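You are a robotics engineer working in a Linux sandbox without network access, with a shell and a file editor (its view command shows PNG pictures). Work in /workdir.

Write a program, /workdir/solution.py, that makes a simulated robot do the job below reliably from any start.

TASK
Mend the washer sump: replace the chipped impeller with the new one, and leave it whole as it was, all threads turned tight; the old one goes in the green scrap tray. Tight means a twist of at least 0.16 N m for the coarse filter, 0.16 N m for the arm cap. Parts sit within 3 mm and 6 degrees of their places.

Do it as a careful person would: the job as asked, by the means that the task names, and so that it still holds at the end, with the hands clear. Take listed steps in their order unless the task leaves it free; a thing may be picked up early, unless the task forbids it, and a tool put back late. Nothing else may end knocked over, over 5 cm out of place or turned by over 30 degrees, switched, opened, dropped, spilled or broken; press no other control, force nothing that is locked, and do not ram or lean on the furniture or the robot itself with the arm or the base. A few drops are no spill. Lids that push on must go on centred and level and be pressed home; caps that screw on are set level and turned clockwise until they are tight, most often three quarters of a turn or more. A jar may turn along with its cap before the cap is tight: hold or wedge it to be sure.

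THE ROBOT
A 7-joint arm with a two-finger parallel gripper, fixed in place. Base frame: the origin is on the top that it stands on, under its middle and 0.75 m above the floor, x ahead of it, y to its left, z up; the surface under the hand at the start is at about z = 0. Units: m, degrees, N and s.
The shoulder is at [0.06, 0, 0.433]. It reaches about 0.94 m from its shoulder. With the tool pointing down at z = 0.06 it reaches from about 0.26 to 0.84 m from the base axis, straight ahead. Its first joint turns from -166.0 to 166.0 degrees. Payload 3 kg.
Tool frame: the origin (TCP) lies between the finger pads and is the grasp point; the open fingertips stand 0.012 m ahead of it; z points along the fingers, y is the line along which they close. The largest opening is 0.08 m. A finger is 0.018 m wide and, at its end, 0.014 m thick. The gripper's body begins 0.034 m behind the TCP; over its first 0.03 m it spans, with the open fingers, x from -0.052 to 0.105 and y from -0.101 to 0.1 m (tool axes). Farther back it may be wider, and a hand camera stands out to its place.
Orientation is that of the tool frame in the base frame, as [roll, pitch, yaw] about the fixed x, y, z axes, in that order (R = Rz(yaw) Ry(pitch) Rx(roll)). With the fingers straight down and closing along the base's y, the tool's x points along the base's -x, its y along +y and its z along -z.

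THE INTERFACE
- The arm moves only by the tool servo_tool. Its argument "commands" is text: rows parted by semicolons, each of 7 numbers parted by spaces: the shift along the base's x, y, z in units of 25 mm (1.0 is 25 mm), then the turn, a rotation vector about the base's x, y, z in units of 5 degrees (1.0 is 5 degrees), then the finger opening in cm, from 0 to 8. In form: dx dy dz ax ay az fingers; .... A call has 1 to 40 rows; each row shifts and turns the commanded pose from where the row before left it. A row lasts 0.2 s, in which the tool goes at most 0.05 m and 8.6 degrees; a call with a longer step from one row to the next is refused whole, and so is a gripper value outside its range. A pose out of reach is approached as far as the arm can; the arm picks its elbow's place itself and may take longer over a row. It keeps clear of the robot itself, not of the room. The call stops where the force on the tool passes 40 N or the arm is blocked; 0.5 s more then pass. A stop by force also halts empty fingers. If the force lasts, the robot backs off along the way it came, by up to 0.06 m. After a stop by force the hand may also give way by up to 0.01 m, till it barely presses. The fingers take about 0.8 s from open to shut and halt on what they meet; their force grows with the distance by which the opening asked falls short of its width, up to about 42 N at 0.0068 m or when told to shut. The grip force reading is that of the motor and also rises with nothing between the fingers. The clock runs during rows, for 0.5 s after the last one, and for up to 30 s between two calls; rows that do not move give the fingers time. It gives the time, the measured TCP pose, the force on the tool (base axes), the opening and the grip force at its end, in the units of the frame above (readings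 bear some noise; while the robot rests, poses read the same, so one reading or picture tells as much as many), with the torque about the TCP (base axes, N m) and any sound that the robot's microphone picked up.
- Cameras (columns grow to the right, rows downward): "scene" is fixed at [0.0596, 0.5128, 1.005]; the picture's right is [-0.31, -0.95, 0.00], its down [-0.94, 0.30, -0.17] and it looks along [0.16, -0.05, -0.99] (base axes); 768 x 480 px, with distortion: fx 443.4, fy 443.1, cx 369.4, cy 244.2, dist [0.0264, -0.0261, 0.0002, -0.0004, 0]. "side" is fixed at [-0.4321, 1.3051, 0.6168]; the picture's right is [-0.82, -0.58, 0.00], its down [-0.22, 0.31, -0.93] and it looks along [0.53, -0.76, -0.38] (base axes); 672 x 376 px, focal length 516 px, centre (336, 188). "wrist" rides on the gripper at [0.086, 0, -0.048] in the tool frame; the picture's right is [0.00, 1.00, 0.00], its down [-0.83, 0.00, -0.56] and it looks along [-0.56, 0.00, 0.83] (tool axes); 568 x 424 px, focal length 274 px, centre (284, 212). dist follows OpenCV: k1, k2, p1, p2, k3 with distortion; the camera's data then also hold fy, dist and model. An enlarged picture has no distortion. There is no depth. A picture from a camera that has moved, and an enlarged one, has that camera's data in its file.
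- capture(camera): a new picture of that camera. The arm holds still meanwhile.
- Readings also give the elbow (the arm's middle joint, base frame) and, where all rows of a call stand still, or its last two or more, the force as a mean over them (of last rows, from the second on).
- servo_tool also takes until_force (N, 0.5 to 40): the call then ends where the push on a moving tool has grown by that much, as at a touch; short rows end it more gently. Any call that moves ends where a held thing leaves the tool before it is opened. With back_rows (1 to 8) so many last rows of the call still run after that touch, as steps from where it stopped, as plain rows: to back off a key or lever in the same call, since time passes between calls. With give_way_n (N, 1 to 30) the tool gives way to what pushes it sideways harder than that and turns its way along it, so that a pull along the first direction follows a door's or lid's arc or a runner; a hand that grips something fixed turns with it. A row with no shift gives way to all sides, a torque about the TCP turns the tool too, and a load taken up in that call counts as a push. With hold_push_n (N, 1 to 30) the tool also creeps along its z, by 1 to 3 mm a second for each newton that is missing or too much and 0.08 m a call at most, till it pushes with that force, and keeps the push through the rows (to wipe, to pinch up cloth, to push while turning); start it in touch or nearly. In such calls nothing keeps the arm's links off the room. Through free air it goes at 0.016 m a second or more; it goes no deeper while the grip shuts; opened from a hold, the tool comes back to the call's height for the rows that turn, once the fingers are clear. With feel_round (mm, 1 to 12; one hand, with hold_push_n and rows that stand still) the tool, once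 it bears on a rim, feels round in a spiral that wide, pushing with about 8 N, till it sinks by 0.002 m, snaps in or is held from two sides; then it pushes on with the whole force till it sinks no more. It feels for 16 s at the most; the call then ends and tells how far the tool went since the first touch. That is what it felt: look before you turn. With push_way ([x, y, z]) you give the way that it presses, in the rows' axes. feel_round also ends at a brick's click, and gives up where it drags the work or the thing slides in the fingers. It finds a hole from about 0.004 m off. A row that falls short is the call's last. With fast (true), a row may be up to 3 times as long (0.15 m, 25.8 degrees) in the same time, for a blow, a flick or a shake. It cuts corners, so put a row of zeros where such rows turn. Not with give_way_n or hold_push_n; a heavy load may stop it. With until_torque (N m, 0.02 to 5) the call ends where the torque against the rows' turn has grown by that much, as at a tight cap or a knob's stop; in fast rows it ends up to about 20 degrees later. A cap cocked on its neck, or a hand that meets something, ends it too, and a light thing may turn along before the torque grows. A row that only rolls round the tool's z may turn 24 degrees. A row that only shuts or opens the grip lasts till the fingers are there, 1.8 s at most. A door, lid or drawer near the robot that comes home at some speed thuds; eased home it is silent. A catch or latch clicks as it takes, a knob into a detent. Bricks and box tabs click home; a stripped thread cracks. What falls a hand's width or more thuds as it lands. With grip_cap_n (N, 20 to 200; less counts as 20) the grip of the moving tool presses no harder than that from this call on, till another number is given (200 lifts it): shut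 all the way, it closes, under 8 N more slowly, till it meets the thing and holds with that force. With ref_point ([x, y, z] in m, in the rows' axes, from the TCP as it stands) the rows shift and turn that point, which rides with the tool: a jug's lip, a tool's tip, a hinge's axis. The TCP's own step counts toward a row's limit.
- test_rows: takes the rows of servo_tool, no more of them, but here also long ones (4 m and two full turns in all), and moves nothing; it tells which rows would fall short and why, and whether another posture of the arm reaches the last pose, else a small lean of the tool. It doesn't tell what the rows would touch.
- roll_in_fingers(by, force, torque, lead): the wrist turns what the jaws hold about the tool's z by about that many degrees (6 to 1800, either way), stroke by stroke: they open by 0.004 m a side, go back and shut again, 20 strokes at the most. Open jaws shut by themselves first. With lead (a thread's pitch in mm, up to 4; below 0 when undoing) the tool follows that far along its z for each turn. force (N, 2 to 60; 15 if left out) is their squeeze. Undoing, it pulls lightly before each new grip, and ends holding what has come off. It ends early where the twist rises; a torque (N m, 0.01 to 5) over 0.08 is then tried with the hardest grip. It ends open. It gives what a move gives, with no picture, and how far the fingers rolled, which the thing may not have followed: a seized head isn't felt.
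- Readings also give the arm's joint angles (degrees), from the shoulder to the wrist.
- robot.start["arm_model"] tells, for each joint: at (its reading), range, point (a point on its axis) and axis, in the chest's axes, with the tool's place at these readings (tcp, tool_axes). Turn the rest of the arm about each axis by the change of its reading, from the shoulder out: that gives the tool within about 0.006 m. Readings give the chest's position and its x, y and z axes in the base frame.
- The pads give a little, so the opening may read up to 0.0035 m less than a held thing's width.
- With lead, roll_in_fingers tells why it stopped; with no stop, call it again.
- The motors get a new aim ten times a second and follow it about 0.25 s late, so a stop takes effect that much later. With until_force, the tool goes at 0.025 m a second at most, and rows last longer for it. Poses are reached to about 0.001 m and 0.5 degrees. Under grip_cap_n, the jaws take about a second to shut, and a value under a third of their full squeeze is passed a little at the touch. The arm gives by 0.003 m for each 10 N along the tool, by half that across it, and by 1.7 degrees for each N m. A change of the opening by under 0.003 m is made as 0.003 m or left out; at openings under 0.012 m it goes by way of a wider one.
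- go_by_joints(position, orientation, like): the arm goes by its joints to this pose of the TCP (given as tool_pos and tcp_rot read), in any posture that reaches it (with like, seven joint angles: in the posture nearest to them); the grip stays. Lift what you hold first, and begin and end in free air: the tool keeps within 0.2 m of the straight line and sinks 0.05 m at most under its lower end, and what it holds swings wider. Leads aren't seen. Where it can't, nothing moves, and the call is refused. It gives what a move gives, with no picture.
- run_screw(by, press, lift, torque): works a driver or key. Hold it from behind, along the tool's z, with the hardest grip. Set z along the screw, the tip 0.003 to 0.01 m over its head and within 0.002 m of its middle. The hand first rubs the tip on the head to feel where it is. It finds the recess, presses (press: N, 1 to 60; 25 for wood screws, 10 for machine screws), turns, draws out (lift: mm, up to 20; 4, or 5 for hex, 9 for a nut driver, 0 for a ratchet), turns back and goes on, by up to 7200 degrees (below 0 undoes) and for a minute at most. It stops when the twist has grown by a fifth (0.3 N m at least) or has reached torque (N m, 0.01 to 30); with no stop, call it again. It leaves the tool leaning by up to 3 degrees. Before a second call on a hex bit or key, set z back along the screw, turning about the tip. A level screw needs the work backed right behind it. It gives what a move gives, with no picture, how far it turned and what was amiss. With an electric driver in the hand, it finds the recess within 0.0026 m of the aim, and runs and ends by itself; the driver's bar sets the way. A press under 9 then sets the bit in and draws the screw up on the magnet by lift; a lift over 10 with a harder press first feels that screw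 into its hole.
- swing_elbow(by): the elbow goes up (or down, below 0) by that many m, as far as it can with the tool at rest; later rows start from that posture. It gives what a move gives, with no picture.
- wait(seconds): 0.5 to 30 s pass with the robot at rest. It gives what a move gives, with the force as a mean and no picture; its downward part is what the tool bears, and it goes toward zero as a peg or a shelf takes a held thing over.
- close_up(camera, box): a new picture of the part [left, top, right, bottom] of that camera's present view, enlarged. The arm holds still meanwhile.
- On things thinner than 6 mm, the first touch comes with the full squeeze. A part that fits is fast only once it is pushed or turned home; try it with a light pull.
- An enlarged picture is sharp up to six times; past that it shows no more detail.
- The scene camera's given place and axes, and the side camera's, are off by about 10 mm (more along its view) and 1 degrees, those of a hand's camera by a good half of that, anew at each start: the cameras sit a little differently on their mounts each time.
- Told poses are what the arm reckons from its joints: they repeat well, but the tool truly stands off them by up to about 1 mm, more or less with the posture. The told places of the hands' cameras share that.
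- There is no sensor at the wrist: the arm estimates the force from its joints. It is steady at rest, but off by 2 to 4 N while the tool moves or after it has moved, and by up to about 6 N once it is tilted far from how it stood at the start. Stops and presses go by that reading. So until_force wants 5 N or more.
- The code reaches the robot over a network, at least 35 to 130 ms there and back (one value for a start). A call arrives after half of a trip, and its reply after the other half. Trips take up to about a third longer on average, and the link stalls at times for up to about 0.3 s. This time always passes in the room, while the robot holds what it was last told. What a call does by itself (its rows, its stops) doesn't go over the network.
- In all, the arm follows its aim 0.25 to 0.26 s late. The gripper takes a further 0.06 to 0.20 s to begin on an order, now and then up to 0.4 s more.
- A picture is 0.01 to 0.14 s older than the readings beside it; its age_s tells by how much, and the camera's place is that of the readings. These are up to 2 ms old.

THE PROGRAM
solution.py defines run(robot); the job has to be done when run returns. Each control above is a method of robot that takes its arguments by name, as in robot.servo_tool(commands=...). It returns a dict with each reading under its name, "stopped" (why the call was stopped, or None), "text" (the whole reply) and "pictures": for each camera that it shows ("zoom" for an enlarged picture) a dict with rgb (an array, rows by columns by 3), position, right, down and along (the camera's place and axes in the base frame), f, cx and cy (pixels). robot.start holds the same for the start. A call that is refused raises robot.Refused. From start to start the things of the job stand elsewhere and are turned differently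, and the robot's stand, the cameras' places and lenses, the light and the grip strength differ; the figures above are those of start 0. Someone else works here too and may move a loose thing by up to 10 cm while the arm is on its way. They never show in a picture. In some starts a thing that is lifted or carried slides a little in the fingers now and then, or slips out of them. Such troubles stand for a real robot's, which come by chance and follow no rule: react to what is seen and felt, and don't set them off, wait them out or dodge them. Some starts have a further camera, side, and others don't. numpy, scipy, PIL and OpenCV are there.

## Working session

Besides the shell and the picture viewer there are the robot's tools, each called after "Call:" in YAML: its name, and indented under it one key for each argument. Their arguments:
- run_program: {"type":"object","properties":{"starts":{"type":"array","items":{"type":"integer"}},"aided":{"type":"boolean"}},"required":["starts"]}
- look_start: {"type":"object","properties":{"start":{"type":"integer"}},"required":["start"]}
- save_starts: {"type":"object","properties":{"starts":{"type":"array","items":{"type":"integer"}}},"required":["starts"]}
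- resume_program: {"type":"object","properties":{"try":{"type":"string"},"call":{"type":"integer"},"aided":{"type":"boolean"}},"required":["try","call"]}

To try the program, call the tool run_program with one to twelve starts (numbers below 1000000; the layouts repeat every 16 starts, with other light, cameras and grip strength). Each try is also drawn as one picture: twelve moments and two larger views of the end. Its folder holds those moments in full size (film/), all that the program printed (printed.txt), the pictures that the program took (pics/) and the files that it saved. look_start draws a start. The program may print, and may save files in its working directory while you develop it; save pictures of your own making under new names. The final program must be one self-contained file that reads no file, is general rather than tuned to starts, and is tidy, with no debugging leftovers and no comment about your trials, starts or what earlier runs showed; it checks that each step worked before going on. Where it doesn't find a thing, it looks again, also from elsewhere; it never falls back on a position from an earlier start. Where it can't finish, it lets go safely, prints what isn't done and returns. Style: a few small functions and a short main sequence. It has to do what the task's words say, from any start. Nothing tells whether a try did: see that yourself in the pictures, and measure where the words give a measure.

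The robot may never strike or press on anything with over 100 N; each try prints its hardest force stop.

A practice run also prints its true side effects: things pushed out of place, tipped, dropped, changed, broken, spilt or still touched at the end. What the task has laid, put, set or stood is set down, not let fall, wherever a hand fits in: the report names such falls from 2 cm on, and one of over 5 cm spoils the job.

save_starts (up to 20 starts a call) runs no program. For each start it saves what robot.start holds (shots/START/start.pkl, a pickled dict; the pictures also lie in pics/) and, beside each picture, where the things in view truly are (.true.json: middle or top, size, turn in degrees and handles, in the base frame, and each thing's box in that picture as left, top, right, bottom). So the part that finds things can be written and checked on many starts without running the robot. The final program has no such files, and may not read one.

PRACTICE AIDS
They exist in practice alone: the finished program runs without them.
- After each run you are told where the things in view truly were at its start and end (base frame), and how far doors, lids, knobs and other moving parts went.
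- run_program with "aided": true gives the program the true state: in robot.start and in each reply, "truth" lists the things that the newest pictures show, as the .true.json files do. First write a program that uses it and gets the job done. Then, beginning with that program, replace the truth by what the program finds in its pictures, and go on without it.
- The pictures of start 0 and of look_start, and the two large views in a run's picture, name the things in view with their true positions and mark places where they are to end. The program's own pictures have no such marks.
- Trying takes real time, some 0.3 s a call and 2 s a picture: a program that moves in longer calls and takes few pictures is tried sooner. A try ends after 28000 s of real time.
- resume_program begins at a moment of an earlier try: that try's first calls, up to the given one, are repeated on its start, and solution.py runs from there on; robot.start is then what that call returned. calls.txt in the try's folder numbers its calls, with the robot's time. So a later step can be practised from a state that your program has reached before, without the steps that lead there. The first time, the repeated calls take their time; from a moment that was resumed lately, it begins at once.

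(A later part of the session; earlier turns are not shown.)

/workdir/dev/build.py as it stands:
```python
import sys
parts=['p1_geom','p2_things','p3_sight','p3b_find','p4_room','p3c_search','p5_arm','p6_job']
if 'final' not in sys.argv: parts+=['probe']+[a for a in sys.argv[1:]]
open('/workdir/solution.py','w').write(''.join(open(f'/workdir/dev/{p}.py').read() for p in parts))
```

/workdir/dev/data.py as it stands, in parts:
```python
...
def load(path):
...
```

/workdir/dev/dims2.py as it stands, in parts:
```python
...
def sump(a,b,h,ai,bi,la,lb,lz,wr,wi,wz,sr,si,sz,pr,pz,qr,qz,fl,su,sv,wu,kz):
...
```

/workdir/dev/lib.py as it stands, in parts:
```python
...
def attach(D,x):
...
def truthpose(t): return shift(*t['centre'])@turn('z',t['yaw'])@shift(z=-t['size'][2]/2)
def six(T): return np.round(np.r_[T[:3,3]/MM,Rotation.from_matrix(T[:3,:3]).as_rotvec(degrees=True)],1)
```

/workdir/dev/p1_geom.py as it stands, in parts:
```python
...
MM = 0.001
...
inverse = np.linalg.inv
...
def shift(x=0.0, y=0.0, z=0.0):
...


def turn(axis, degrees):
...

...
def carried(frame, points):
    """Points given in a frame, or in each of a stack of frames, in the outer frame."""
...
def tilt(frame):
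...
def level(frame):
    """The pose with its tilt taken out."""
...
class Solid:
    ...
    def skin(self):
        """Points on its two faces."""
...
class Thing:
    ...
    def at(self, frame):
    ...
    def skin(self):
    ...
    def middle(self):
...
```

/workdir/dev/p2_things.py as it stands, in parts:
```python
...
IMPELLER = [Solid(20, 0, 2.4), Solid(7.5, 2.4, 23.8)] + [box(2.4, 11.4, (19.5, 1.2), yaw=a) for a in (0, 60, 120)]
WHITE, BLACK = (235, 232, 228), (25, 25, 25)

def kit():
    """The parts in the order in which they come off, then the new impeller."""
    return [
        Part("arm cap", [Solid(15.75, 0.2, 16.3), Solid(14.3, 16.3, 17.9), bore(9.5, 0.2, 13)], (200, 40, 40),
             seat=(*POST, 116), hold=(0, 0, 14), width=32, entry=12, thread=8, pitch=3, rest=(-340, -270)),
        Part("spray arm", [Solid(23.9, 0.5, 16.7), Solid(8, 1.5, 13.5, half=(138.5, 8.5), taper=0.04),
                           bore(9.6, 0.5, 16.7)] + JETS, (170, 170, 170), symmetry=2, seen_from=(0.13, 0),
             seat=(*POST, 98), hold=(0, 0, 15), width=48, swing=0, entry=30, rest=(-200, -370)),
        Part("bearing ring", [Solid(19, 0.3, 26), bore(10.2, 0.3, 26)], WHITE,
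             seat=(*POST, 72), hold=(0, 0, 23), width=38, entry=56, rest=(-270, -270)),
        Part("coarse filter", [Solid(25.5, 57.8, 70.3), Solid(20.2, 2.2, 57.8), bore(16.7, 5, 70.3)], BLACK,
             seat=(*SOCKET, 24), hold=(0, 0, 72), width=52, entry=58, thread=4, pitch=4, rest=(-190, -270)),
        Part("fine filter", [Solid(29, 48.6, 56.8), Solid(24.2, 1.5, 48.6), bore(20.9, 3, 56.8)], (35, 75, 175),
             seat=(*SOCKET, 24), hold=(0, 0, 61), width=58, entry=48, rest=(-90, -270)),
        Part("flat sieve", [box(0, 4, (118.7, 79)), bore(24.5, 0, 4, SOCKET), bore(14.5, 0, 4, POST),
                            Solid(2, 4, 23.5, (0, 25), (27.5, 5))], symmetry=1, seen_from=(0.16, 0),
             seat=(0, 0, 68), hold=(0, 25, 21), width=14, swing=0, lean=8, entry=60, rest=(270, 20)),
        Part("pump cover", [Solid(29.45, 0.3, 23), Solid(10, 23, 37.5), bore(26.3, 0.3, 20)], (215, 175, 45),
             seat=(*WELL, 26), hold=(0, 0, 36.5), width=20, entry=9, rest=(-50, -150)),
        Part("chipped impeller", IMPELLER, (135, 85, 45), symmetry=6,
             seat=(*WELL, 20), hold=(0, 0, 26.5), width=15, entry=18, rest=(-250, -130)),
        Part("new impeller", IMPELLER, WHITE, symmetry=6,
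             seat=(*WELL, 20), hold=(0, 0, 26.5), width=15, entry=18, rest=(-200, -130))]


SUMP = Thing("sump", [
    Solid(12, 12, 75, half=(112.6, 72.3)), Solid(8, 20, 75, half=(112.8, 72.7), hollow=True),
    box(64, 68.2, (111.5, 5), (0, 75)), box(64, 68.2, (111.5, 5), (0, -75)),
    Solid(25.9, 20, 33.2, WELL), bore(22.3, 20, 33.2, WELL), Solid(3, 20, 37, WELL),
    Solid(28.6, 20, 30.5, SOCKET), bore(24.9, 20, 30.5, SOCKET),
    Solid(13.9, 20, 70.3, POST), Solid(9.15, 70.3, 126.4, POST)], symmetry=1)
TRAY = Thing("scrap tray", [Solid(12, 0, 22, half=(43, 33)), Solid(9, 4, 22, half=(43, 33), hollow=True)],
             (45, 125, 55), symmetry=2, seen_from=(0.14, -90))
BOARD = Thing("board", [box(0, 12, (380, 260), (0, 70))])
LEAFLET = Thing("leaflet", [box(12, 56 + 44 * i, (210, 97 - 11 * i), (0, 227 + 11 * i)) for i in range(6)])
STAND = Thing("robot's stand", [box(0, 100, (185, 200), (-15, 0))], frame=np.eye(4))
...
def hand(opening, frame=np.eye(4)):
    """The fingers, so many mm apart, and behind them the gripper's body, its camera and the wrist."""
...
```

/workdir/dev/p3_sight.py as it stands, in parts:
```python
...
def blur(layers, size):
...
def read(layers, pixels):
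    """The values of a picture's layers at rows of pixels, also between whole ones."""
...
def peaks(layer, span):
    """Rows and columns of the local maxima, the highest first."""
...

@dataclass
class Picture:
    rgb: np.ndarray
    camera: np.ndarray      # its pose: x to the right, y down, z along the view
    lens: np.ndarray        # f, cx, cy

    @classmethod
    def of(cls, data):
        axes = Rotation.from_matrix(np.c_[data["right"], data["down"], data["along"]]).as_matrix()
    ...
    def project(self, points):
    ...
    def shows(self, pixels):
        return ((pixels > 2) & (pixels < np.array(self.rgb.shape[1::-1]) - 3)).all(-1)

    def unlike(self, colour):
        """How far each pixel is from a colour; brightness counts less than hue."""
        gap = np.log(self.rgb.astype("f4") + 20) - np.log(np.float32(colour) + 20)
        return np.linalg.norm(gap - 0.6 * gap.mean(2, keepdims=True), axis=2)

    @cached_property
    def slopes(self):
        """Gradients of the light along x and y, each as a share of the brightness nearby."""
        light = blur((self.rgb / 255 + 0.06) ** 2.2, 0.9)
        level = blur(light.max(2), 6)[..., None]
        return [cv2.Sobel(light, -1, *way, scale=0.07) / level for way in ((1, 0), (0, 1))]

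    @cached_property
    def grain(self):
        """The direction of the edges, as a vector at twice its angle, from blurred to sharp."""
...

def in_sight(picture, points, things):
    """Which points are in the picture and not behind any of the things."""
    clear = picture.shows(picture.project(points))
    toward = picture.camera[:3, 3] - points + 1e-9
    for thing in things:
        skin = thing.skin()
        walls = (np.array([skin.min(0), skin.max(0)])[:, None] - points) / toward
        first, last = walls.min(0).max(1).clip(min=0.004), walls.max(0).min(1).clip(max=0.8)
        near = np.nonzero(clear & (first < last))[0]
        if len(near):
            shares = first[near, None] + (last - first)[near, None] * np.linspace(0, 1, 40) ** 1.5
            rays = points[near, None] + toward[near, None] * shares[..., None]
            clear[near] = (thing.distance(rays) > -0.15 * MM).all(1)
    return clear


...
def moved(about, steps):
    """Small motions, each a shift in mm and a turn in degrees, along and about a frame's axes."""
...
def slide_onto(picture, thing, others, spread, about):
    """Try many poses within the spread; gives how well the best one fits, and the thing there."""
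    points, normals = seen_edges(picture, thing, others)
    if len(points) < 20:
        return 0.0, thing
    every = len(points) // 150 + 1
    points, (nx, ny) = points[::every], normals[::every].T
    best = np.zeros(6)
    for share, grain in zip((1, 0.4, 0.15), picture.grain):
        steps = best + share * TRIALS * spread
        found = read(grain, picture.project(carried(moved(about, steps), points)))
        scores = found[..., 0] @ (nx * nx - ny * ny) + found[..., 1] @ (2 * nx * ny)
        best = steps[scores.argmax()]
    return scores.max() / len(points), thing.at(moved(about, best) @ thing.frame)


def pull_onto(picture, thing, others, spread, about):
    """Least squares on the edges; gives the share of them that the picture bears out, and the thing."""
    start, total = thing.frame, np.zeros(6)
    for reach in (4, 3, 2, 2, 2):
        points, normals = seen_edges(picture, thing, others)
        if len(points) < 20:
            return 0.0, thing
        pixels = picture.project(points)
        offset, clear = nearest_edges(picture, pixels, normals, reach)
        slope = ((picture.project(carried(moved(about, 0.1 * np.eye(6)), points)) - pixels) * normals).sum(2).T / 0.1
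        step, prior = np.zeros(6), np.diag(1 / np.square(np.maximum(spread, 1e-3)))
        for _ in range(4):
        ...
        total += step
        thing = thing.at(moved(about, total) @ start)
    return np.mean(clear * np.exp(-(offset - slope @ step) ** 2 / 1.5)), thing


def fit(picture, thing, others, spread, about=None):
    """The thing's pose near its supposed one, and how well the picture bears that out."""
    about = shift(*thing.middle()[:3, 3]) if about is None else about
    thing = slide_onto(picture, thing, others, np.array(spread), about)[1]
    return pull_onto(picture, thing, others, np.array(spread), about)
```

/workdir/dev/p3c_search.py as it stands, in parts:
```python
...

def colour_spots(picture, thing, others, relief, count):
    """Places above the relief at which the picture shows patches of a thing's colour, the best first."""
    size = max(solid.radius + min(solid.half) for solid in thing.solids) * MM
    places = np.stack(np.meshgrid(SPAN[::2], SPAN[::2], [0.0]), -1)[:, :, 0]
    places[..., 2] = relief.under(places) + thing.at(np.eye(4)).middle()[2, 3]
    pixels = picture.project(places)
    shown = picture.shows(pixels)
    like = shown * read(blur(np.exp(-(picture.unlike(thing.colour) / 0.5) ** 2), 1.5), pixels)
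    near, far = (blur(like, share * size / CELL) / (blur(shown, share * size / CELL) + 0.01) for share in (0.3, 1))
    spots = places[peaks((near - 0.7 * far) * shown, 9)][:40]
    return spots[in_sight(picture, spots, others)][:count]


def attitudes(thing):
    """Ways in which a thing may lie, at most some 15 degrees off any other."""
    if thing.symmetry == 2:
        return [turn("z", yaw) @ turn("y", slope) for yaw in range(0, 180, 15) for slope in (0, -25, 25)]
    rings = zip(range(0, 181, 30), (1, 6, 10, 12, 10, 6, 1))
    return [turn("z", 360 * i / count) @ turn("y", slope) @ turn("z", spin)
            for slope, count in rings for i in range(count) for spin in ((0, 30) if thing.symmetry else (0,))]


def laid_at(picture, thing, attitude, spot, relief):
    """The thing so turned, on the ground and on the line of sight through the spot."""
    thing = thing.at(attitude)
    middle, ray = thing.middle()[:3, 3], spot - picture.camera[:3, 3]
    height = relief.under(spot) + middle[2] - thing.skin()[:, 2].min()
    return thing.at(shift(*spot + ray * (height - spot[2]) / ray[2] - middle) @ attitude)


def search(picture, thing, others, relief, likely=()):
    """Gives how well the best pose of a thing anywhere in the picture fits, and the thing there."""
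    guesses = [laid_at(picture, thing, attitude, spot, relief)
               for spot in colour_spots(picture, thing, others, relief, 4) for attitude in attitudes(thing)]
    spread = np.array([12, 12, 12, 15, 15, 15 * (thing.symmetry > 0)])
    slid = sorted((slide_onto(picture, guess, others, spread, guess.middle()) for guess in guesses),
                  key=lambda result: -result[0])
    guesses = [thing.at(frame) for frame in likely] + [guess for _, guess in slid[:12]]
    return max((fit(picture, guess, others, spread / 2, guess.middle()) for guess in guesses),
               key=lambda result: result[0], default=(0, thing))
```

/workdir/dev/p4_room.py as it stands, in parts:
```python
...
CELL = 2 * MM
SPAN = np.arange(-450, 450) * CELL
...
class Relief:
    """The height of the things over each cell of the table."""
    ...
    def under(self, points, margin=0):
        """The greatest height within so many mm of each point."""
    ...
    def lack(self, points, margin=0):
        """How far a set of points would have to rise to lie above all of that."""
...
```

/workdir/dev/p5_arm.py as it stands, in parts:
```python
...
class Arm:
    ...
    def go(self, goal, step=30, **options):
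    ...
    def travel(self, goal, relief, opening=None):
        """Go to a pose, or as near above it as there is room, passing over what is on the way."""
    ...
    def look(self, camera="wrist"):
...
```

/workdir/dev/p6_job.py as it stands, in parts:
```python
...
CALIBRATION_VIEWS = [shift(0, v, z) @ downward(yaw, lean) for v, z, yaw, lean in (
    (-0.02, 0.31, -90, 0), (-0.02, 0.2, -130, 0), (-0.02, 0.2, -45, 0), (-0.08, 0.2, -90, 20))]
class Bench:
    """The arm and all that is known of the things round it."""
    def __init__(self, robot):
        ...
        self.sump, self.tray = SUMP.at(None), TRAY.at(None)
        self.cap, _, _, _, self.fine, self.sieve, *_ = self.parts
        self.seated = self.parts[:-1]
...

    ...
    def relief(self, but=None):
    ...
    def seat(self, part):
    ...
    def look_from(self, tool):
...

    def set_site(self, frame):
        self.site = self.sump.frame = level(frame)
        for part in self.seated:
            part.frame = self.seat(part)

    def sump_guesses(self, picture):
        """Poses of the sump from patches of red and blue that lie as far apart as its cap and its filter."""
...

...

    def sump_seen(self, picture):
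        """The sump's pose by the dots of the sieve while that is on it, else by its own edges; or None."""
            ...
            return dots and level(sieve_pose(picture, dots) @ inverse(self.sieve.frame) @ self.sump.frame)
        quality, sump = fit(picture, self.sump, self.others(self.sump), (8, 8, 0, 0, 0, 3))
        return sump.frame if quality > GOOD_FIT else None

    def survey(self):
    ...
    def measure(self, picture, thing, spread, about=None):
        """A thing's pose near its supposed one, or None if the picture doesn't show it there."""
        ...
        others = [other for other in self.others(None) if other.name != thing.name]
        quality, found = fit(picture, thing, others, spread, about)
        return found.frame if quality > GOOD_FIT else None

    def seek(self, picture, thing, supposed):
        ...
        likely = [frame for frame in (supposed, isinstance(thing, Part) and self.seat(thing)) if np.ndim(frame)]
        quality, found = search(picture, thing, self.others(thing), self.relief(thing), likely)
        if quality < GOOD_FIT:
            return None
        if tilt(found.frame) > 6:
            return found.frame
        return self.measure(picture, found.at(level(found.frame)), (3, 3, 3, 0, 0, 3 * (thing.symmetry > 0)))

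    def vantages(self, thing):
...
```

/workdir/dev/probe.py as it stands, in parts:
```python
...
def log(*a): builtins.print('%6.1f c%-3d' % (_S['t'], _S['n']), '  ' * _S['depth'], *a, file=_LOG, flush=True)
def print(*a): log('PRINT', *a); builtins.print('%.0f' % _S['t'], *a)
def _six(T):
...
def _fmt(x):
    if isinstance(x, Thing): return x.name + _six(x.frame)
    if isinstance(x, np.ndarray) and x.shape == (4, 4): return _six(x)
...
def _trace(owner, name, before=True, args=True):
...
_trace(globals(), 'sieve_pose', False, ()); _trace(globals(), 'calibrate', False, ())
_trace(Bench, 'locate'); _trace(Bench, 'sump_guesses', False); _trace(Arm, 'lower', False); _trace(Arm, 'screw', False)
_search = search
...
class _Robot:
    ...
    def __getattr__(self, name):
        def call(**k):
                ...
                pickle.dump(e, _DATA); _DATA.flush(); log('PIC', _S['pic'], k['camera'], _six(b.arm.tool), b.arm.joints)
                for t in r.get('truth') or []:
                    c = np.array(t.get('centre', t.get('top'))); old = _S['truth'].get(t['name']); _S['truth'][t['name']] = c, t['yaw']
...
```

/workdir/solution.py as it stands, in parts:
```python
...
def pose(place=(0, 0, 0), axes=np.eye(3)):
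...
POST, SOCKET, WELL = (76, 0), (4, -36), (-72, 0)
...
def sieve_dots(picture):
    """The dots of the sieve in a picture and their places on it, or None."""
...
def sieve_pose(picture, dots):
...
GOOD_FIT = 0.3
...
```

View /workdir/pics/v.png

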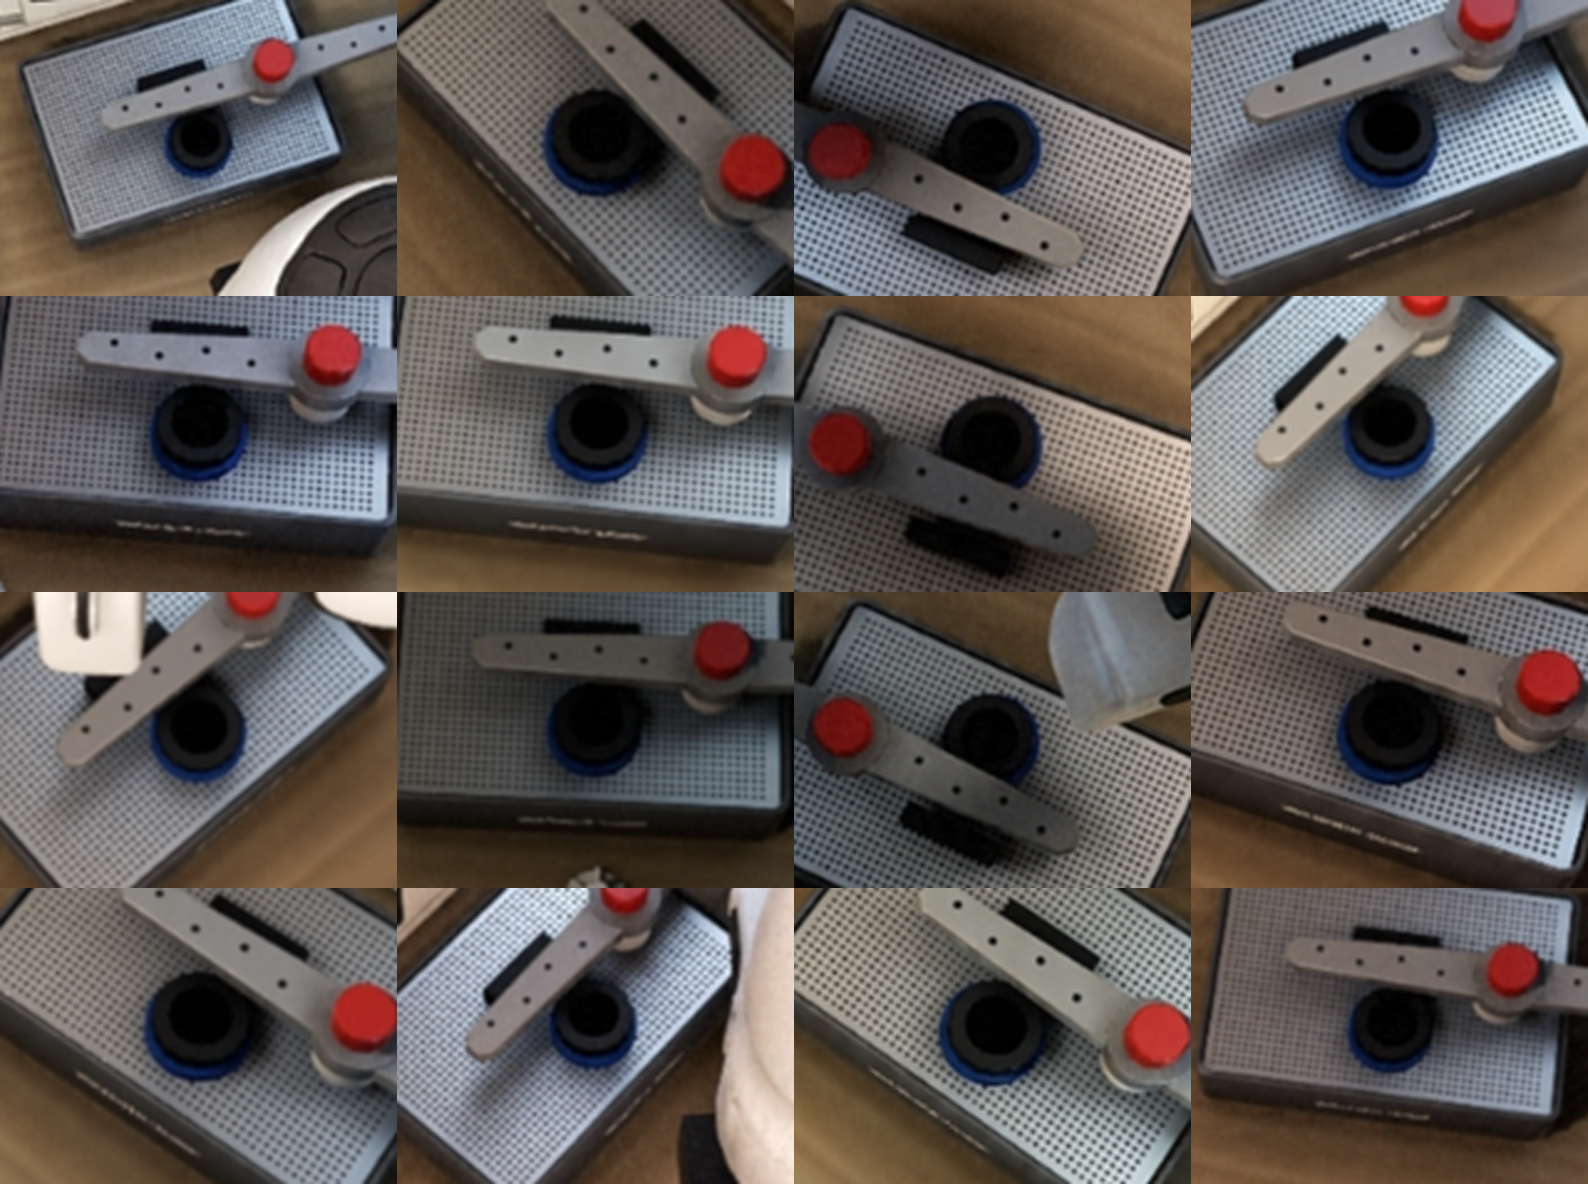

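```bash
cd /workdir/dev && cat > t6.py <<'E'
from lib import *
import glob,json
from PIL import Image
from collections import defaultdict
C=defaultdict(list); K={p.name:p for p in kit()}
for f in sorted(glob.glob('/workdir/runs/017_start*/pics/*_wrist.png')):
    pass
print(f); print(sorted(glob.glob(f[:-4]+'*')))
D=load('../runs/018_start3/data.pkl'); attach(D,np.load('cal3.npy'))
for d in D:
    kind,_,name=d['tag'].partition(' ')
    if d['zoom'] or kind!='parked' or name not in d['T']: continue
    p=d['pic']; px=p.project(K[name].at(truthpose(d['T'][name])).skin()); m=np.zeros(p.rgb.shape[:2],'u1'); cv2.fillConvexPoly(m,cv2.convexHull(px.astype('i4')),1)
    m=cv2.erode(m,np.ones((9,9))); c=p.rgb[m>0]; o=np.argsort(c.sum(1)); n=len(c)//4
    print(name,[c[o[i*n:i*n+n]].mean(0).round().astype(int).tolist() for i in range(4)])
E
python3 t6.py
```

```text
/workdir/runs/017_start7/pics/264_wrist.png
['/workdir/runs/017_start7/pics/264_wrist.json', '/workdir/runs/017_start7/pics/264_wrist.png']
arm cap [[104, 13, 9], [160, 39, 39], [179, 50, 52], [199, 61, 64]]
arm cap [[119, 21, 18], [200, 46, 38], [208, 49, 41], [209, 55, 49]]
arm cap [[75, 7, 5], [86, 11, 7], [88, 13, 10], [98, 30, 34]]
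spray arm [[40, 41, 44], [84, 84, 89], [129, 129, 133], [176, 174, 176]]
spray arm [[34, 34, 37], [68, 69, 75], [103, 100, 102], [177, 170, 166]]
spray arm [[19, 19, 21], [63, 65, 70], [76, 79, 85], [165, 159, 155]]
bearing ring [[99, 90, 81], [146, 135, 125], [207, 201, 196], [232, 227, 223]]
bearing ring [[105, 102, 99], [157, 151, 146], [211, 205, 199], [227, 221, 214]]
bearing ring [[41, 44, 48], [119, 121, 126], [128, 129, 133], [146, 152, 161]]
coarse filter [[1, 1, 1], [7, 6, 6], [23, 23, 26], [40, 44, 53]]
coarse filter [[1, 1, 1], [8, 8, 8], [26, 25, 26], [38, 38, 40]]
coarse filter [[1, 1, 1], [4, 4, 5], [9, 9, 9], [23, 25, 29]]
fine filter [[24, 27, 37], [37, 41, 56], [48, 60, 92], [65, 94, 150]]
fine filter [[12, 14, 22], [29, 37, 65], [52, 70, 112], [65, 98, 165]]
fine filter [[6, 7, 9], [18, 31, 73], [22, 40, 97], [58, 79, 124]]
flat sieve [[66, 61, 58], [119, 119, 124], [161, 173, 188], [203, 220, 234]]
flat sieve [[68, 63, 60], [130, 128, 130], [169, 173, 182], [221, 225, 231]]
flat sieve [[66, 62, 60], [109, 115, 126], [149, 152, 159], [222, 218, 216]]
pump cover [[122, 88, 27], [165, 126, 46], [200, 167, 77], [219, 191, 104]]
pump cover [[128, 92, 22], [191, 152, 46], [209, 175, 58], [213, 181, 68]]
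pump cover [[78, 59, 8], [113, 84, 16], [146, 112, 32], [218, 177, 54]]
chipped impeller [[29, 13, 3], [51, 28, 9], [77, 47, 21], [123, 79, 41]]
chipped impeller [[33, 17, 4], [71, 44, 19], [102, 64, 31], [138, 89, 46]]
chipped impeller [[3, 1, 1], [9, 4, 2], [21, 10, 4], [48, 27, 10]]
new impeller [[86, 75, 65], [113, 102, 91], [136, 127, 119], [160, 152, 144]]
new impeller [[114, 106, 97], [175, 163, 150], [201, 191, 180], [223, 214, 205]]
new impeller [[32, 31, 30], [55, 52, 51], [81, 76, 73], [119, 111, 103]]
```

```bash
cd /workdir/dev && python3 - <<'E'
s=open('p3_sight.py').read()
a=s.index('    def unlike(self'); b=s.index('    @cached_property\n    def slopes')
s=s[:a]+'''    def likeness(self, colour):
        """How near each pixel is to a colour, from 0 to 1; brightness counts far less than hue."""
        rgb = blur(self.rgb, 1.5)
        light = (rgb.sum(2, keepdims=True) + 15) / (sum(colour) + 15)
        hue = np.log(rgb + 15) - np.log(light * np.float32(colour) + 15)
        return np.exp(-np.square(hue / 0.35).sum(2) - np.square(np.log(light[..., 0]) / 1.2))

'''+s[b:]
open('p3_sight.py','w').write(s)
s=open('p2_things.py').read()
for a,b in (('(200, 40, 40)','(160, 35, 33)'),('(170, 170, 170)','(120, 120, 123)'),('(235, 232, 228), (25, 25, 25)','(190, 185, 178), (18, 18, 20)'),('(35, 75, 175)','(35, 55, 105)'),('(215, 175, 45)','(185, 148, 50)'),('(135, 85, 45)','(85, 52, 22)'),('(45, 125, 55)','(35, 100, 38)')): s=s.replace(a,b)
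open('p2_things.py','w').write(s)
s=open('p3c_search.py').read()
a=s.index('def colour_spots'); b=s.index('def attitudes')
s=s[:a]+'''def colour_spots(picture, thing, others, relief, count):
    """Places above the relief at which the picture shows a small shape of a thing's colour, the best first."""
    size = max(solid.radius + min(solid.half) for solid in thing.solids) * MM / (2 * CELL)
    places = np.stack(np.meshgrid(SPAN[::2], SPAN[::2], [0.0]), -1)[:, :, 0]
    places[..., 2] = relief.under(places) + thing.at(np.eye(4)).middle()[2, 3]
    pixels = picture.project(places)
    shown = cv2.erode(picture.shows(pixels).astype("u1"), np.ones((5, 5)))
    like = read(picture.likeness(thing.colour), pixels)
    tones = blur(read(np.log(blur(picture.rgb, 1.5) + 15), pixels), 0.7)
    gx, gy = (np.tanh(cv2.Sobel(tones, -1, *way)) * (shown * like)[..., None] for way in ((1, 0), (0, 1)))
    xx, xy, yy = (blur(products.sum(2), 0.7 * size) for products in (gx * gx, gx * gy, gy * gy))
    edges = np.sqrt((xx + yy - np.hypot(xx - yy, 2 * xy)).clip(0))
    patch = blur(like * shown, 0.6 * size) - 0.7 * blur(like * shown, 2 * size)
    spots = places[peaks(edges * (patch.clip(0) + 0.05), 9)][:40]
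    return spots[in_sight(picture, spots, others)][:count]


'''+s[b:]
open('p3c_search.py','w').write(s)
E
cat > t5.py <<'E'
from lib import *
import pickle,json
class R: pass
for s in range(16):
    r=R(); r.start=pickle.load(open(f'/workdir/shots/{s}/start.pkl','rb')); b=Bench(r); out=[]
    for cam in ('scene','wrist'):
      T={t['name']:t for t in json.load(open(f'/workdir/shots/{s}/pics/000_{cam}.true.json'))['things']}
      p=Picture.of(r.start['pictures'][cam])
      for part,z in ((b.cap,.116),(b.parts[-1],.012),(b.tray,.012)):
        if part.name not in T or ('box' not in T[part.name] and part is not b.tray): out.append('-'); continue
        sp=colour_spots(p,part,[],Relief([],z),30); c=T[part.name].get('centre') or T[part.name]['top']
        d=np.linalg.norm(sp[:,:2]-c[:2],axis=1); out.append(f'{d.argmin()}:{round(d.min()*1000)}')
    print(s,out)
D=load('../runs/018_start3/data.pkl'); attach(D,np.load('cal3.npy')); K={p.name:p for p in kit()}
F0=shift(.4716,.0191,0.001)@turn('z',-135); fixed=[STAND,BOARD.at(F0),LEAFLET.at(F0),SUMP.at(F0)]; rel=Relief(fixed,.001)
for i,d in enumerate(D):
    kind,_,name=d['tag'].partition(' ')
    if d['zoom'] or kind!='parked' or name not in d['T'] or name=='flat sieve': continue
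    o=fixed+[hand(80,d['tool'])]; sp=colour_spots(d['pic'],K[name],o,rel,30); e=np.linalg.norm(sp[:,:2]-d['T'][name]['centre'][:2],axis=1); t=time.time()
    q,f=search(d['pic'],K[name],o,rel)
    print(i,name,e.argmin(),round(e.min()*1000),'q %.2f'%q,six(inverse(truthpose(d['T'][name]))@f.frame)[:3],'tilt %.0f'%tilt(f.frame),'%.1fs'%(time.time()-t))
E
python3 t5.py
```

```text
0 ['3:11', '4:8', '0:9', '1:12', '0:14', '0:37']
1 ['0:19', '7:15', '0:26', '-', '-', '4:245']
2 ['1:4', '7:6', '0:22', '5:21', '3:5', '0:8']
3 ['4:32', '3:28', '0:23', '0:2', '3:2', '0:6']
4 ['2:2', '4:10', '0:6', '0:10', '3:7', '0:10']
5 ['1:21', '0:16', '0:24', '0:4', '0:8', '0:4']
6 ['2:21', '3:22', '0:22', '2:14', '0:6', '0:13']
7 ['1:12', '3:12', '0:18', '0:6', '12:6', '0:12']
8 ['1:11', '4:14', '0:37', '0:2', '2:4', '0:6']
9 ['0:18', '3:18', '0:27', '0:9', '10:52', '0:6']
10 ['2:9', '1:10', '0:32', '3:11', '0:10', '0:3']
11 ['0:7', '5:19', '0:6', '0:6', '17:22', '0:14']
12 ['0:18', '9:14', '0:19', '0:13', '4:32', '0:17']
13 ['0:21', '1:14', '0:14', '2:2', '1:6', '0:6']
14 ['2:12', '5:4', '0:14', '-', '-', '1:251']
15 ['0:12', '4:16', '0:21', '26:53', '-', '0:37']
11 arm cap 0 3 q 0.58 [-0.   0.1 18.1] tilt 180 3.3s
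13 arm cap 0 5 q 0.51 [-0.  -0.3  2.5] tilt 7 3.4s
15 arm cap 2 7 q 0.58 [ 0.  -0.2 17.1] tilt 179 3.5s
24 spray arm 4 29 q 0.65 [17.7 33.6 62.9] tilt 26 4.4s
26 spray arm 0 25 q 0.26 [ -1.5 -36.7  -4.8] tilt 12 4.4s
28 spray arm 6 27 q 0.60 [-64.3 -21.5  62.1] tilt 29 4.1s
34 bearing ring 0 11 q 0.76 [-0.8 -0.5 27.7] tilt 180 3.4s
36 bearing ring 0 16 q 0.74 [-0.6 -0.6 27.9] tilt 180 3.8s
38 bearing ring 0 27 q 0.50 [ 4.3 -4.5 27.3] tilt 138 3.4s
47 coarse filter 0 9 q 0.70 [0.4 0.2 0.6] tilt 0 4.2s
49 coarse filter 0 9 q 0.64 [ 0.  -0.2 -0.1] tilt 0 4.1s
51 coarse filter 0 24 q 0.49 [-0.4 -9.1 58.8] tilt 145 4.0s
57 fine filter 1 3 q 0.57 [-0.2  0.5  2.1] tilt 0 3.4s
59 fine filter 1 3 q 0.66 [113.3  76.3  83.8] tilt 137 4.1s
61 fine filter 0 39 q 0.60 [-220.4   99.3   83.1] tilt 154 2.9s
77 pump cover 0 14 q 0.60 [ 37.3 146.3  62.4] tilt 152 3.1s
79 pump cover 0 4 q 0.69 [-0.2  0.6  0.9] tilt 0 3.9s
81 pump cover 0 13 q 0.64 [-0.4  0.6  1. ] tilt 1 4.1s
87 chipped impeller 0 3 q 0.57 [ 0.7 -0.   5.1] tilt 168 7.5s
89 chipped impeller 0 6 q 0.53 [0.1 1.2 1.2] tilt 179 7.6s
91 chipped impeller 3 10 q 0.48 [-0.1  0.1  0.5] tilt 1 8.0s
105 new impeller 1 8 q 0.69 [-0.2 -0.6  3.3] tilt 175 7.9s
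107 new impeller 0 4 q 0.66 [-0.2 -0.4  4.2] tilt 175 8.4s
109 new impeller 5 4 q 0.67 [-183.3  115.6   19.6] tilt 27 8.6s
```

```bash
cd /workdir/dev && python3 - <<'E'
s=open('p3c_search.py').read()
a=s.index('def attitudes')
s=s[:a]+'''def attitudes(thing):
    """Ways in which a thing may lie, each with the spread of poses that it stands for."""
    if thing.symmetry == 2:
        return [(turn("z", yaw) @ turn("y", slope), (50, 25, 5 + abs(slope), 3, 3 + abs(slope) / 2, 8))
                for yaw in range(0, 180, 15) for slope in (0, -20, 20)]
    spins = (0, 30) if thing.symmetry else (0,)
    rings = zip(range(0, 181, 30), (1, 6, 10, 12, 10, 6, 1))
    return [(turn("z", 360 * i / count) @ turn("y", slope) @ turn("z", spin), (16, 16, 16, 15, 15, 15 * len(spins) - 15))
            for slope, count in rings for i in range(count) for spin in spins]


def laid_at(picture, thing, attitude, spot, relief):
    """The thing so turned, on the ground and on the line of sight through the spot."""
    thing = thing.at(attitude)
    middle, ray = thing.middle()[:3, 3], spot - picture.camera[:3, 3]
    height = relief.under(spot) + middle[2] - thing.skin()[:, 2].min()
    return thing.at(shift(*spot + ray * (height - spot[2]) / ray[2] - middle) @ attitude)


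def search(picture, thing, others, relief, likely=()):
    """The best fit of a thing anywhere in the picture and in any attitude."""
    like = picture.likeness(thing.colour)

    def merit(found, floor=0.2):
        """Many edges that are borne out, the right colour within them, and a rest on something."""
        if found.quality <= floor:
            return 0
        colour = read(like, (0.85 * found.pixels + 0.15 * found.pixels.mean(0))[None]).mean()
        gap = max(-relief.lack(found.thing.skin(), 6), 0)
        return ((found.quality - floor) * len(found.pixels) * min(colour, 0.5) / (1 + (gap / 0.015) ** 2)
                * (1 - tilt(found.thing.frame) / 2000))

    def refined(guess):
        return fit(picture, guess, others, (8, 6, 6, 7, 7, 8 * (thing.symmetry > 0)), guess.middle())

    guesses = [(laid_at(picture, thing, attitude, spot, relief), spread)
               for spot in colour_spots(picture, thing, others, relief, 5) for attitude, spread in attitudes(thing)]
    slid = sorted((slide_onto(picture, guess, others, np.array(spread), guess.middle()) for guess, spread in guesses),
                  key=lambda found: -merit(found, 0.03))
    fits = [refined(guess) for guess in [thing.at(frame) for frame in likely] + [found.thing for found in slid[:12]]]
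    best = max(fits, key=merit, default=None)
    if best and merit(best):
        middle = best.thing.middle()
        fits += [refined(thing.at(middle @ change @ inverse(middle) @ best.thing.frame))
                 for change in (np.eye(4), turn("x", 180), turn("x", 180) @ turn("z", 30), inverse(middle) @ level(middle))]
        best = max(fits, key=merit)
        return best, merit(best)
    return None, 0
'''
open('p3c_search.py','w').write(s)
s=open('p3_sight.py').read()
s=s.replace('''def in_sight(''','''@dataclass
class Fit:
    thing: Thing
    quality: float = 0.0            # how well the picture bears out its edges, from 0 to 1
    pixels: np.ndarray = None       # where those edges lie


def in_sight(''')
s=s.replace("        return 0.0, thing\n","        return Fit(thing)\n")
s=s.replace('''    """Try many poses within the spread; gives how well the best one fits, and the thing there."""''','''    """The best of many poses within the spread."""''')
s=s.replace('''    every = len(points) // 150 + 1
    points, (nx, ny) = points[::every], normals[::every].T
''','''    every = len(points) // 100 + 1
    some, (nx, ny) = points[::every], normals[::every].T
''').replace("carried(moved(about, steps), points)))\n        scores","carried(moved(about, steps), some)))\n        scores")
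s=s.replace('''    return scores.max() / len(points), thing.at(moved(about, best) @ thing.frame)''','''    change = moved(about, best)
    return Fit(thing.at(change @ thing.frame), scores.max() / len(some), picture.project(carried(change, points)))''')
s=s.replace('''    """Least squares on the edges; gives the share of them that the picture bears out, and the thing."""''','''    """Least squares on the edges."""''')
s=s.replace('''    return np.mean(clear * np.exp(-(offset - slope @ step) ** 2 / 1.5)), thing''','''    return Fit(thing, np.mean(clear * np.exp(-(offset - slope @ step) ** 2 / 1.5)), pixels)''')
s=s.replace("np.array(spread), about)[1]","np.array(spread), about).thing")
s=s.replace('''    """The thing's pose near its supposed one, and how well the picture bears that out."""''','''    """The thing's pose near its supposed one; the spread is in mm along and degrees about the given axes."""''')
open('p3_sight.py','w').write(s)
s=open('t5.py').read()
s=s[:s.index('for s in range(16)')]+s[s.index("D=load"):]
s=s.replace("q,f=search(d['pic'],K[name],o,rel)","F,m=search(d['pic'],K[name],o,rel); q,f=F.quality,F.thing").replace("'q %.2f'%q","'q %.2f m %.0f n %d'%(q,m,len(F.pixels))")
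open('t5.py','w').write(s)
E
python3 t5.py
```

```text
11 arm cap 0 3 q 0.54 m 21 n 122 [0.2 0.3 2. ] tilt 0 4.2s
13 arm cap 0 5 q 0.52 m 20 n 123 [0.  0.6 2.7] tilt 0 4.0s
15 arm cap 2 7 q 0.58 m 14 n 122 [-0.2  0.2  1.1] tilt 1 3.9s
24 spray arm 4 29 q 0.60 m 67 n 331 [-0.5 -0.4  0.9] tilt 1 5.7s
26 spray arm 0 25 q 0.69 m 70 n 285 [-0.7 -0.2  0.7] tilt 0 5.4s
28 spray arm 6 27 q 0.61 m 68 n 333 [-0.7 -0.1  0.7] tilt 0 6.0s
34 bearing ring 0 11 q 0.76 m 32 n 114 [-0.7 -0.2  1.4] tilt 0 3.9s
36 bearing ring 0 16 q 0.74 m 31 n 114 [-0.6 -0.4  1.5] tilt 0 4.0s
38 bearing ring 0 27 q 0.66 m 26 n 114 [-0.7 -0.3  1.4] tilt 2 3.9s
47 coarse filter 0 9 q 0.70 m 47 n 189 [0.4 0.2 0.6] tilt 0 4.8s
49 coarse filter 0 9 q 0.64 m 40 n 186 [ 0.  -0.2 -0.2] tilt 0 4.8s
51 coarse filter 0 24 q 0.63 m 40 n 190 [ 0.7  0.3 -0.3] tilt 0 4.8s
57 fine filter 1 3 q 0.57 m 36 n 200 [-0.2  0.5  2.1] tilt 0 3.4s
59 fine filter 1 3 q 0.61 m 38 n 202 [ 0.  -0.1  2.2] tilt 0 5.0s
61 fine filter 0 39 q 0.38 m 14 n 230 [-17.3  36.2  25.8] tilt 90 3.5s
77 pump cover 0 14 q 0.68 m 41 n 171 [-0.1  0.4  0.9] tilt 0 3.6s
79 pump cover 0 4 q 0.69 m 42 n 171 [-0.2  0.6  0.9] tilt 0 4.9s
81 pump cover 0 13 q 0.64 m 38 n 171 [-0.4  0.6  1. ] tilt 1 4.9s
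87 chipped impeller 0 3 q 0.54 m 31 n 186 [ 1.2  0.4 -1.2] tilt 1 9.2s
89 chipped impeller 0 6 q 0.53 m 30 n 184 [ 0.2  1.2 -1.2] tilt 0 9.2s
91 chipped impeller 3 10 q 0.53 m 22 n 176 [19.5 59.7 -3.2] tilt 50 10.0s
105 new impeller 1 8 q 0.60 m 39 n 197 [-0.  -0.6  1.1] tilt 0 9.8s
107 new impeller 0 4 q 0.65 m 43 n 193 [ 0.1 -0.4  1.7] tilt 1 9.6s
109 new impeller 5 4 q 0.66 m 59 n 261 [-190.2  117.5   16. ] tilt 27 9.5s
```

```bash
cd /workdir/dev && python3 - <<'E'
s=open('p6_job.py').read()
a=s.index('    def sump_guesses'); b=s.index('    def sump_seen')
s=s[:a]+'''    def sump_guesses(self, camera):
        """Poses of the sump, from the sieve's dots in enlarged pictures of what looks like the red cap."""
        picture, tried = self.arm.look(camera), []
        for spot in colour_spots(picture, self.cap, [], Relief([], self.cap.seat[2] * MM), 12):
            if all(np.linalg.norm(spot - other) > 0.1 for other in tried):
                tried.append(spot)
                pixels = picture.project(spot + np.array(list(product((-0.16, 0.16), (-0.16, 0.16), [-0.05]))))
                box = np.clip([pixels.min(0), pixels.max(0)], 0, picture.rgb.shape[1::-1])
                zoom = self.arm.close_up(camera, box)
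                dots = sieve_dots(zoom)
                frame = dots and level(sieve_pose(zoom, dots))
                if dots and np.linalg.norm((carried(frame, np.array([*POST, 0]) * MM)[0] - spot)[:2]) < 0.05:
                    yield shift(*spot[:2]) @ pose(axes=frame[:3, :3]) @ shift(-POST[0] * MM)

    def calibrate(self):
        """Find the hand camera's true pose, and the sump's, from several pictures of the sieve."""
        views = []
        for view in CALIBRATION_VIEWS:
            picture = self.look_from(self.site @ view)
            dots = sieve_dots(picture)
            if dots is None:
                return False
            views.append((picture, dots))
            self.set_site(sieve_pose(picture, dots), 0)
        correction, sieve, misfit = calibrate(views)
        if misfit < 0.6:
            self.arm.correction = correction
            self.set_site(sieve, sieve[2, 3] - self.sieve.seat[2] * MM)
        return misfit < 0.6

    def find_sump(self):
        start = self.arm.tool
        for swing in (0, 35, -35, 70, -70):
            self.arm.go(shift(*self.arm.shoulder) @ turn("z", swing) @ shift(*-self.arm.shoulder) @ start)
            for guess in chain(self.sump_guesses("scene"), self.sump_guesses("wrist")):
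                self.set_site(guess, 0)
                if self.calibrate():
                    return True
                self.arm.travel(start, self.relief())
                break

'''+s[b:]
s=s.replace('''    def set_site(self, frame):
        self.site = self.sump.frame = level(frame)
''','''    def set_site(self, frame, height):
        self.site = self.sump.frame = shift(z=height - frame[2, 3]) @ level(frame)
''')
s=s.replace('''        quality, sump = fit(picture, self.sump, self.others(self.sump), (8, 8, 0, 0, 0, 3))
        return sump.frame if quality > GOOD_FIT else None
''','''        return self.measure(picture, self.sump, (8, 8, 0, 0, 0, 3))
''')
s=s.replace('''        quality, found = fit(picture, thing, others, spread, about)
        return found.frame if quality > GOOD_FIT else None
''','''        found = fit(picture, thing, others, spread, about)
        return found.thing.frame if found.quality > GOOD_FIT else None
''')
s=s.replace('''        quality, found = search(picture, thing, self.others(thing), self.relief(thing), likely)
        if quality < GOOD_FIT:
            return None
        if tilt(found.frame) > 6:
            return found.frame
        return self.measure(picture, found.at(level(found.frame)), (3, 3, 3, 0, 0, 3 * (thing.symmetry > 0)))
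''','''        found, merit = search(picture, thing, self.others(thing), self.relief(thing), likely)
        if not merit or found.quality < GOOD_FIT:
            return None
        if tilt(found.thing.frame) > 6:
            return found.thing.frame
        return self.measure(picture, thing.at(level(found.thing.frame)), (3, 3, 3, 0, 0, 3 * (thing.symmetry > 0)))
''')
s=s.replace("self.cap, _, _, _, self.fine, self.sieve, *_ = self.parts","self.cap, self.sieve = self.parts[0], self.parts[5]")
open('p6_job.py','w').write(s)
s=open('p5_arm.py').read()
s+='''
    def close_up(self, camera, box):
        return Picture.of(self.robot.close_up(camera=camera, box=np.ravel(box).astype(int).tolist())["pictures"]["zoom"])
'''
open('p5_arm.py','w').write(s)
s=open('probe.py').read()
s=s.replace("    if isinstance(x, Thing): return","    if isinstance(x, Fit): return 'q%.2f n%d ' % (x.quality, 0 if x.pixels is None else len(x.pixels)) + _six(x.thing.frame)\n    if isinstance(x, Thing): return").replace(" _trace(Bench, 'sump_guesses', False);","")
open('probe.py','w').write(s)
E
python3 build.py && python3 -c "import ast;ast.parse(open('/workdir/solution.py').read())"
```

```text
(no output)
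```

Call:
run_program:
  starts: [3]
  aided: true

```text
start 3: the program crashed; ended at 15 s after 14 calls; force stops 0; side effects: none; picture: runs/019_start3/film.png
truly, at the start (base frame, m): new impeller middle [0.514, 0.228, 0.025], turned 162.0 degrees; flat sieve middle [0.472, 0.019, 0.08], turned -135.0 degrees; fine filter middle [0.443, 0.042, 0.053], turned -135.0 degrees; bearing ring middle [0.418, -0.035, 0.085], turned -135.0 degrees; spray arm middle [0.418, -0.035, 0.107], turned -135.0 degrees; coarse filter middle [0.443, 0.042, 0.06], turned -135.0 degrees; arm cap middle [0.418, -0.035, 0.125], turned -135.0 degrees; scrap tray top [0.666, 0.178, 0.016], turned -135.0 degrees; washer sump middle [0.472, 0.019, 0.07], turned -135.0 degrees; leaflet middle [0.632, -0.141, 0.145], turned -135.0 degrees; dishwasher sump board middle [0.521, -0.031, 0.006], turned -135.0 degrees; green scrap tray middle [0.666, 0.178, 0.023], turned -135.0 degrees
truly, at the end (base frame, m): new impeller middle [0.514, 0.228, 0.025], turned 162.0 degrees; flat sieve middle [0.472, 0.019, 0.08], turned -135.0 degrees; fine filter middle [0.443, 0.042, 0.053], turned -135.0 degrees; bearing ring middle [0.418, -0.035, 0.085], turned -135.0 degrees; spray arm middle [0.418, -0.035, 0.107], turned -135.0 degrees; coarse filter middle [0.443, 0.042, 0.06], turned -135.0 degrees; arm cap middle [0.418, -0.035, 0.125], turned -135.0 degrees; scrap tray top [0.666, 0.178, 0.016], turned -135.0 degrees; green scrap tray middle [0.666, 0.178, 0.023], turned -135.0 degrees; washer sump middle [0.472, 0.019, 0.07], turned -135.0 degrees; dishwasher sump board middle [0.521, -0.031, 0.006], turned -135.0 degrees; red tea towel middle [0.774, 0.461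, 0.032], its own corners [[0.833, 0.586, 0.001], [0.742, 0.453, 0.001], [0.771, 0.39, 0.007], [0.833, 0.496, 0.065]], 14% lying open
Traceback (most recent call last):
  File "solution.py", line 1279, in run
    try: _run(_Robot(robot))
         ~~~~^^^^^^^^^^^^^^^
  File "solution.py", line 1202, in run
    while steps and persist(bench, *steps[0][1:]):
                    ~~~~~~~^^^^^^^^^^^^^^^^^^^^^^
  File "solution.py", line 1186, in persist
    if step(bench, *things):
       ~~~~^^^^^^^^^^^^^^^^
  File "solution.py", line 1230, in g
    try: r = f(*a, **k)
             ~^^^^^^^^^
  File "solution.py", line 930, in locate
    supposed, looks, picture = None, 0, next(vantages, None)
                                        ~~~~^^^^^^^^^^^^^^^^
  File "solution.py", line 922, in vantages
    yield self.look_from(view)
          ~~~~~~~~~~~~~~^^^^^^
  File "solution.py", line 814, in look_from
    return self.arm.look()
           ~~~~~~~~~~~~~^^
  File "solution.py", line 767, in look
    picture = Picture.of(self.robot.capture(camera=camera)["pictures"][camera])
                         ~~~~~~~~~~~~~~~~~~^^^^^^^^^^^^^^^
  File "solution.py", line 1271, in call
    c = np.array(t.get('centre', t.get('top'))); old = _S['truth'].get(t['name']); _S['truth'][t['name']] = c, t['yaw']
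                                                                                                               ~^^^^^^^
KeyError: 'yaw'
```

```bash
cd /workdir/dev && sed -i "s/                for t in r.get('truth') or \[\]:/                for t in [t for t in r.get('truth') or [] if 'yaw' in t and 'leaflet' not in t['name'] and 'board' not in t['name'] and 'green' not in t['name']]:/" probe.py && python3 build.py && wc -l p*.py && cat ../runs/019_start3/log.txt | cut -c1-170 | head -40
```

```text
  166 p1_geom.py
   89 p2_things.py
  162 p3_sight.py
   68 p3a.py
   85 p3b_find.py
   72 p3c_search.py
   53 p4_room.py
  144 p5_arm.py
  434 p6_job.py
   76 probe.py
 1349 total
   0.8 c2    PIC 0 scene (463.4 12.8 342.3 y0.0 t180.0) [0.5, -17.5, 1.3, 152.0, 0.5, 45.5, 1.4]
   0.8 c4    = sieve_pose  -> (463.1 38.2 66.7 y-134.2 t1.0)  
   3.6 c6    PIC 1 wrist (0.6 -20.0 309.8 y-270.0 t179.7) [-2.1, -15.1, 12.0, 155.0, 5.1, 40.1, 49.7]
   3.6 c6    = sieve_pose  -> (18.1 27.4 69.7 y-0.7 t0.7)  
   6.1 c8    PIC 2 wrist (-0.3 -20.3 200.1 y50.1 t179.6) [-8.7, 4.4, 12.8, 156.3, -4.0, 19.4, 92.6]
   6.1 c8    = sieve_pose  -> (-1.1 -0.0 69.2 y0.0 t0.7)  
   9.8 c10   PIC 3 wrist (0.2 -19.1 200.2 y-224.9 t179.9) [-15.1, 4.7, 18.8, 156.0, -4.5, 19.7, 7.7]
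   9.8 c10   = sieve_pose  -> (-0.1 -1.1 69.5 y-0.0 t0.7)  
  12.4 c12   PIC 4 wrist (-0.4 -80.2 199.9 y-270.0 t160.2) [-13.3, 4.0, 21.1, 153.8, 24.0, 37.2, 31.8]
  12.4 c12   = sieve_pose  -> (-0.4 0.9 70.0 y0.2 t0.7)  
  12.4 c12   = sieve_pose  -> (1.6 0.2 69.7 y-0.2 t0.7)  
  12.4 c12   = calibrate  -> [(348.5 -324.8 1.0 y-225.0 t0.7) (1.0 -0.4 68.3 y-0.1 t0.0) 0.15]  
  12.4 c12   > locate scrap trayNone
  15.3 c14     PIC 5 wrist (-169.9 -195.0 260.4 y-270.0 t179.8) [5.6, 5.9, 29.1, 140.9, -4.7, 34.0, 83.3]
  15.3 c14   Traceback (most recent call last):
  File "solution.py", line 1279, in run
    try: _run(_Robot(robot))
         ~~~~^^^^^^^^^^^^^^^
  File "solution.py", line 1202, in run
    while steps and persist(bench, *steps[0][1:]):
                    ~~~~~~~^^^^^^^^^^^^^^^^^^^^^^
  File "solution.py", line 1186, in persist
    if step(bench, *things):
       ~~~~^^^^^^^^^^^^^^^^
  File "solution.py", line 1230, in g
    try: r = f(*a, **k)
             ~^^^^^^^^^
  File "solution.py", line 930, in locate
    supposed, looks, picture = None, 0, next(vantages, None)
                                        ~~~~^^^^^^^^^^^^^^^^
  File "solution.py", line 922, in vantages
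    yield self.look_from(view)
          ~~~~~~~~~~~~~~^^^^^^
  File "solution.py", line 814, in look_from
    return self.arm.look()
           ~~~~~~~~~~~~~^^
  File "solution.py", line 767, in look
    picture = Picture.of(self.robot.capture(camera=camera)["pictures"][camera])
                         ~~~~~~~~~~~~~~~~~~^^^^^^^^^^^^^^^
  File "solution.py", line 1271, in call
```

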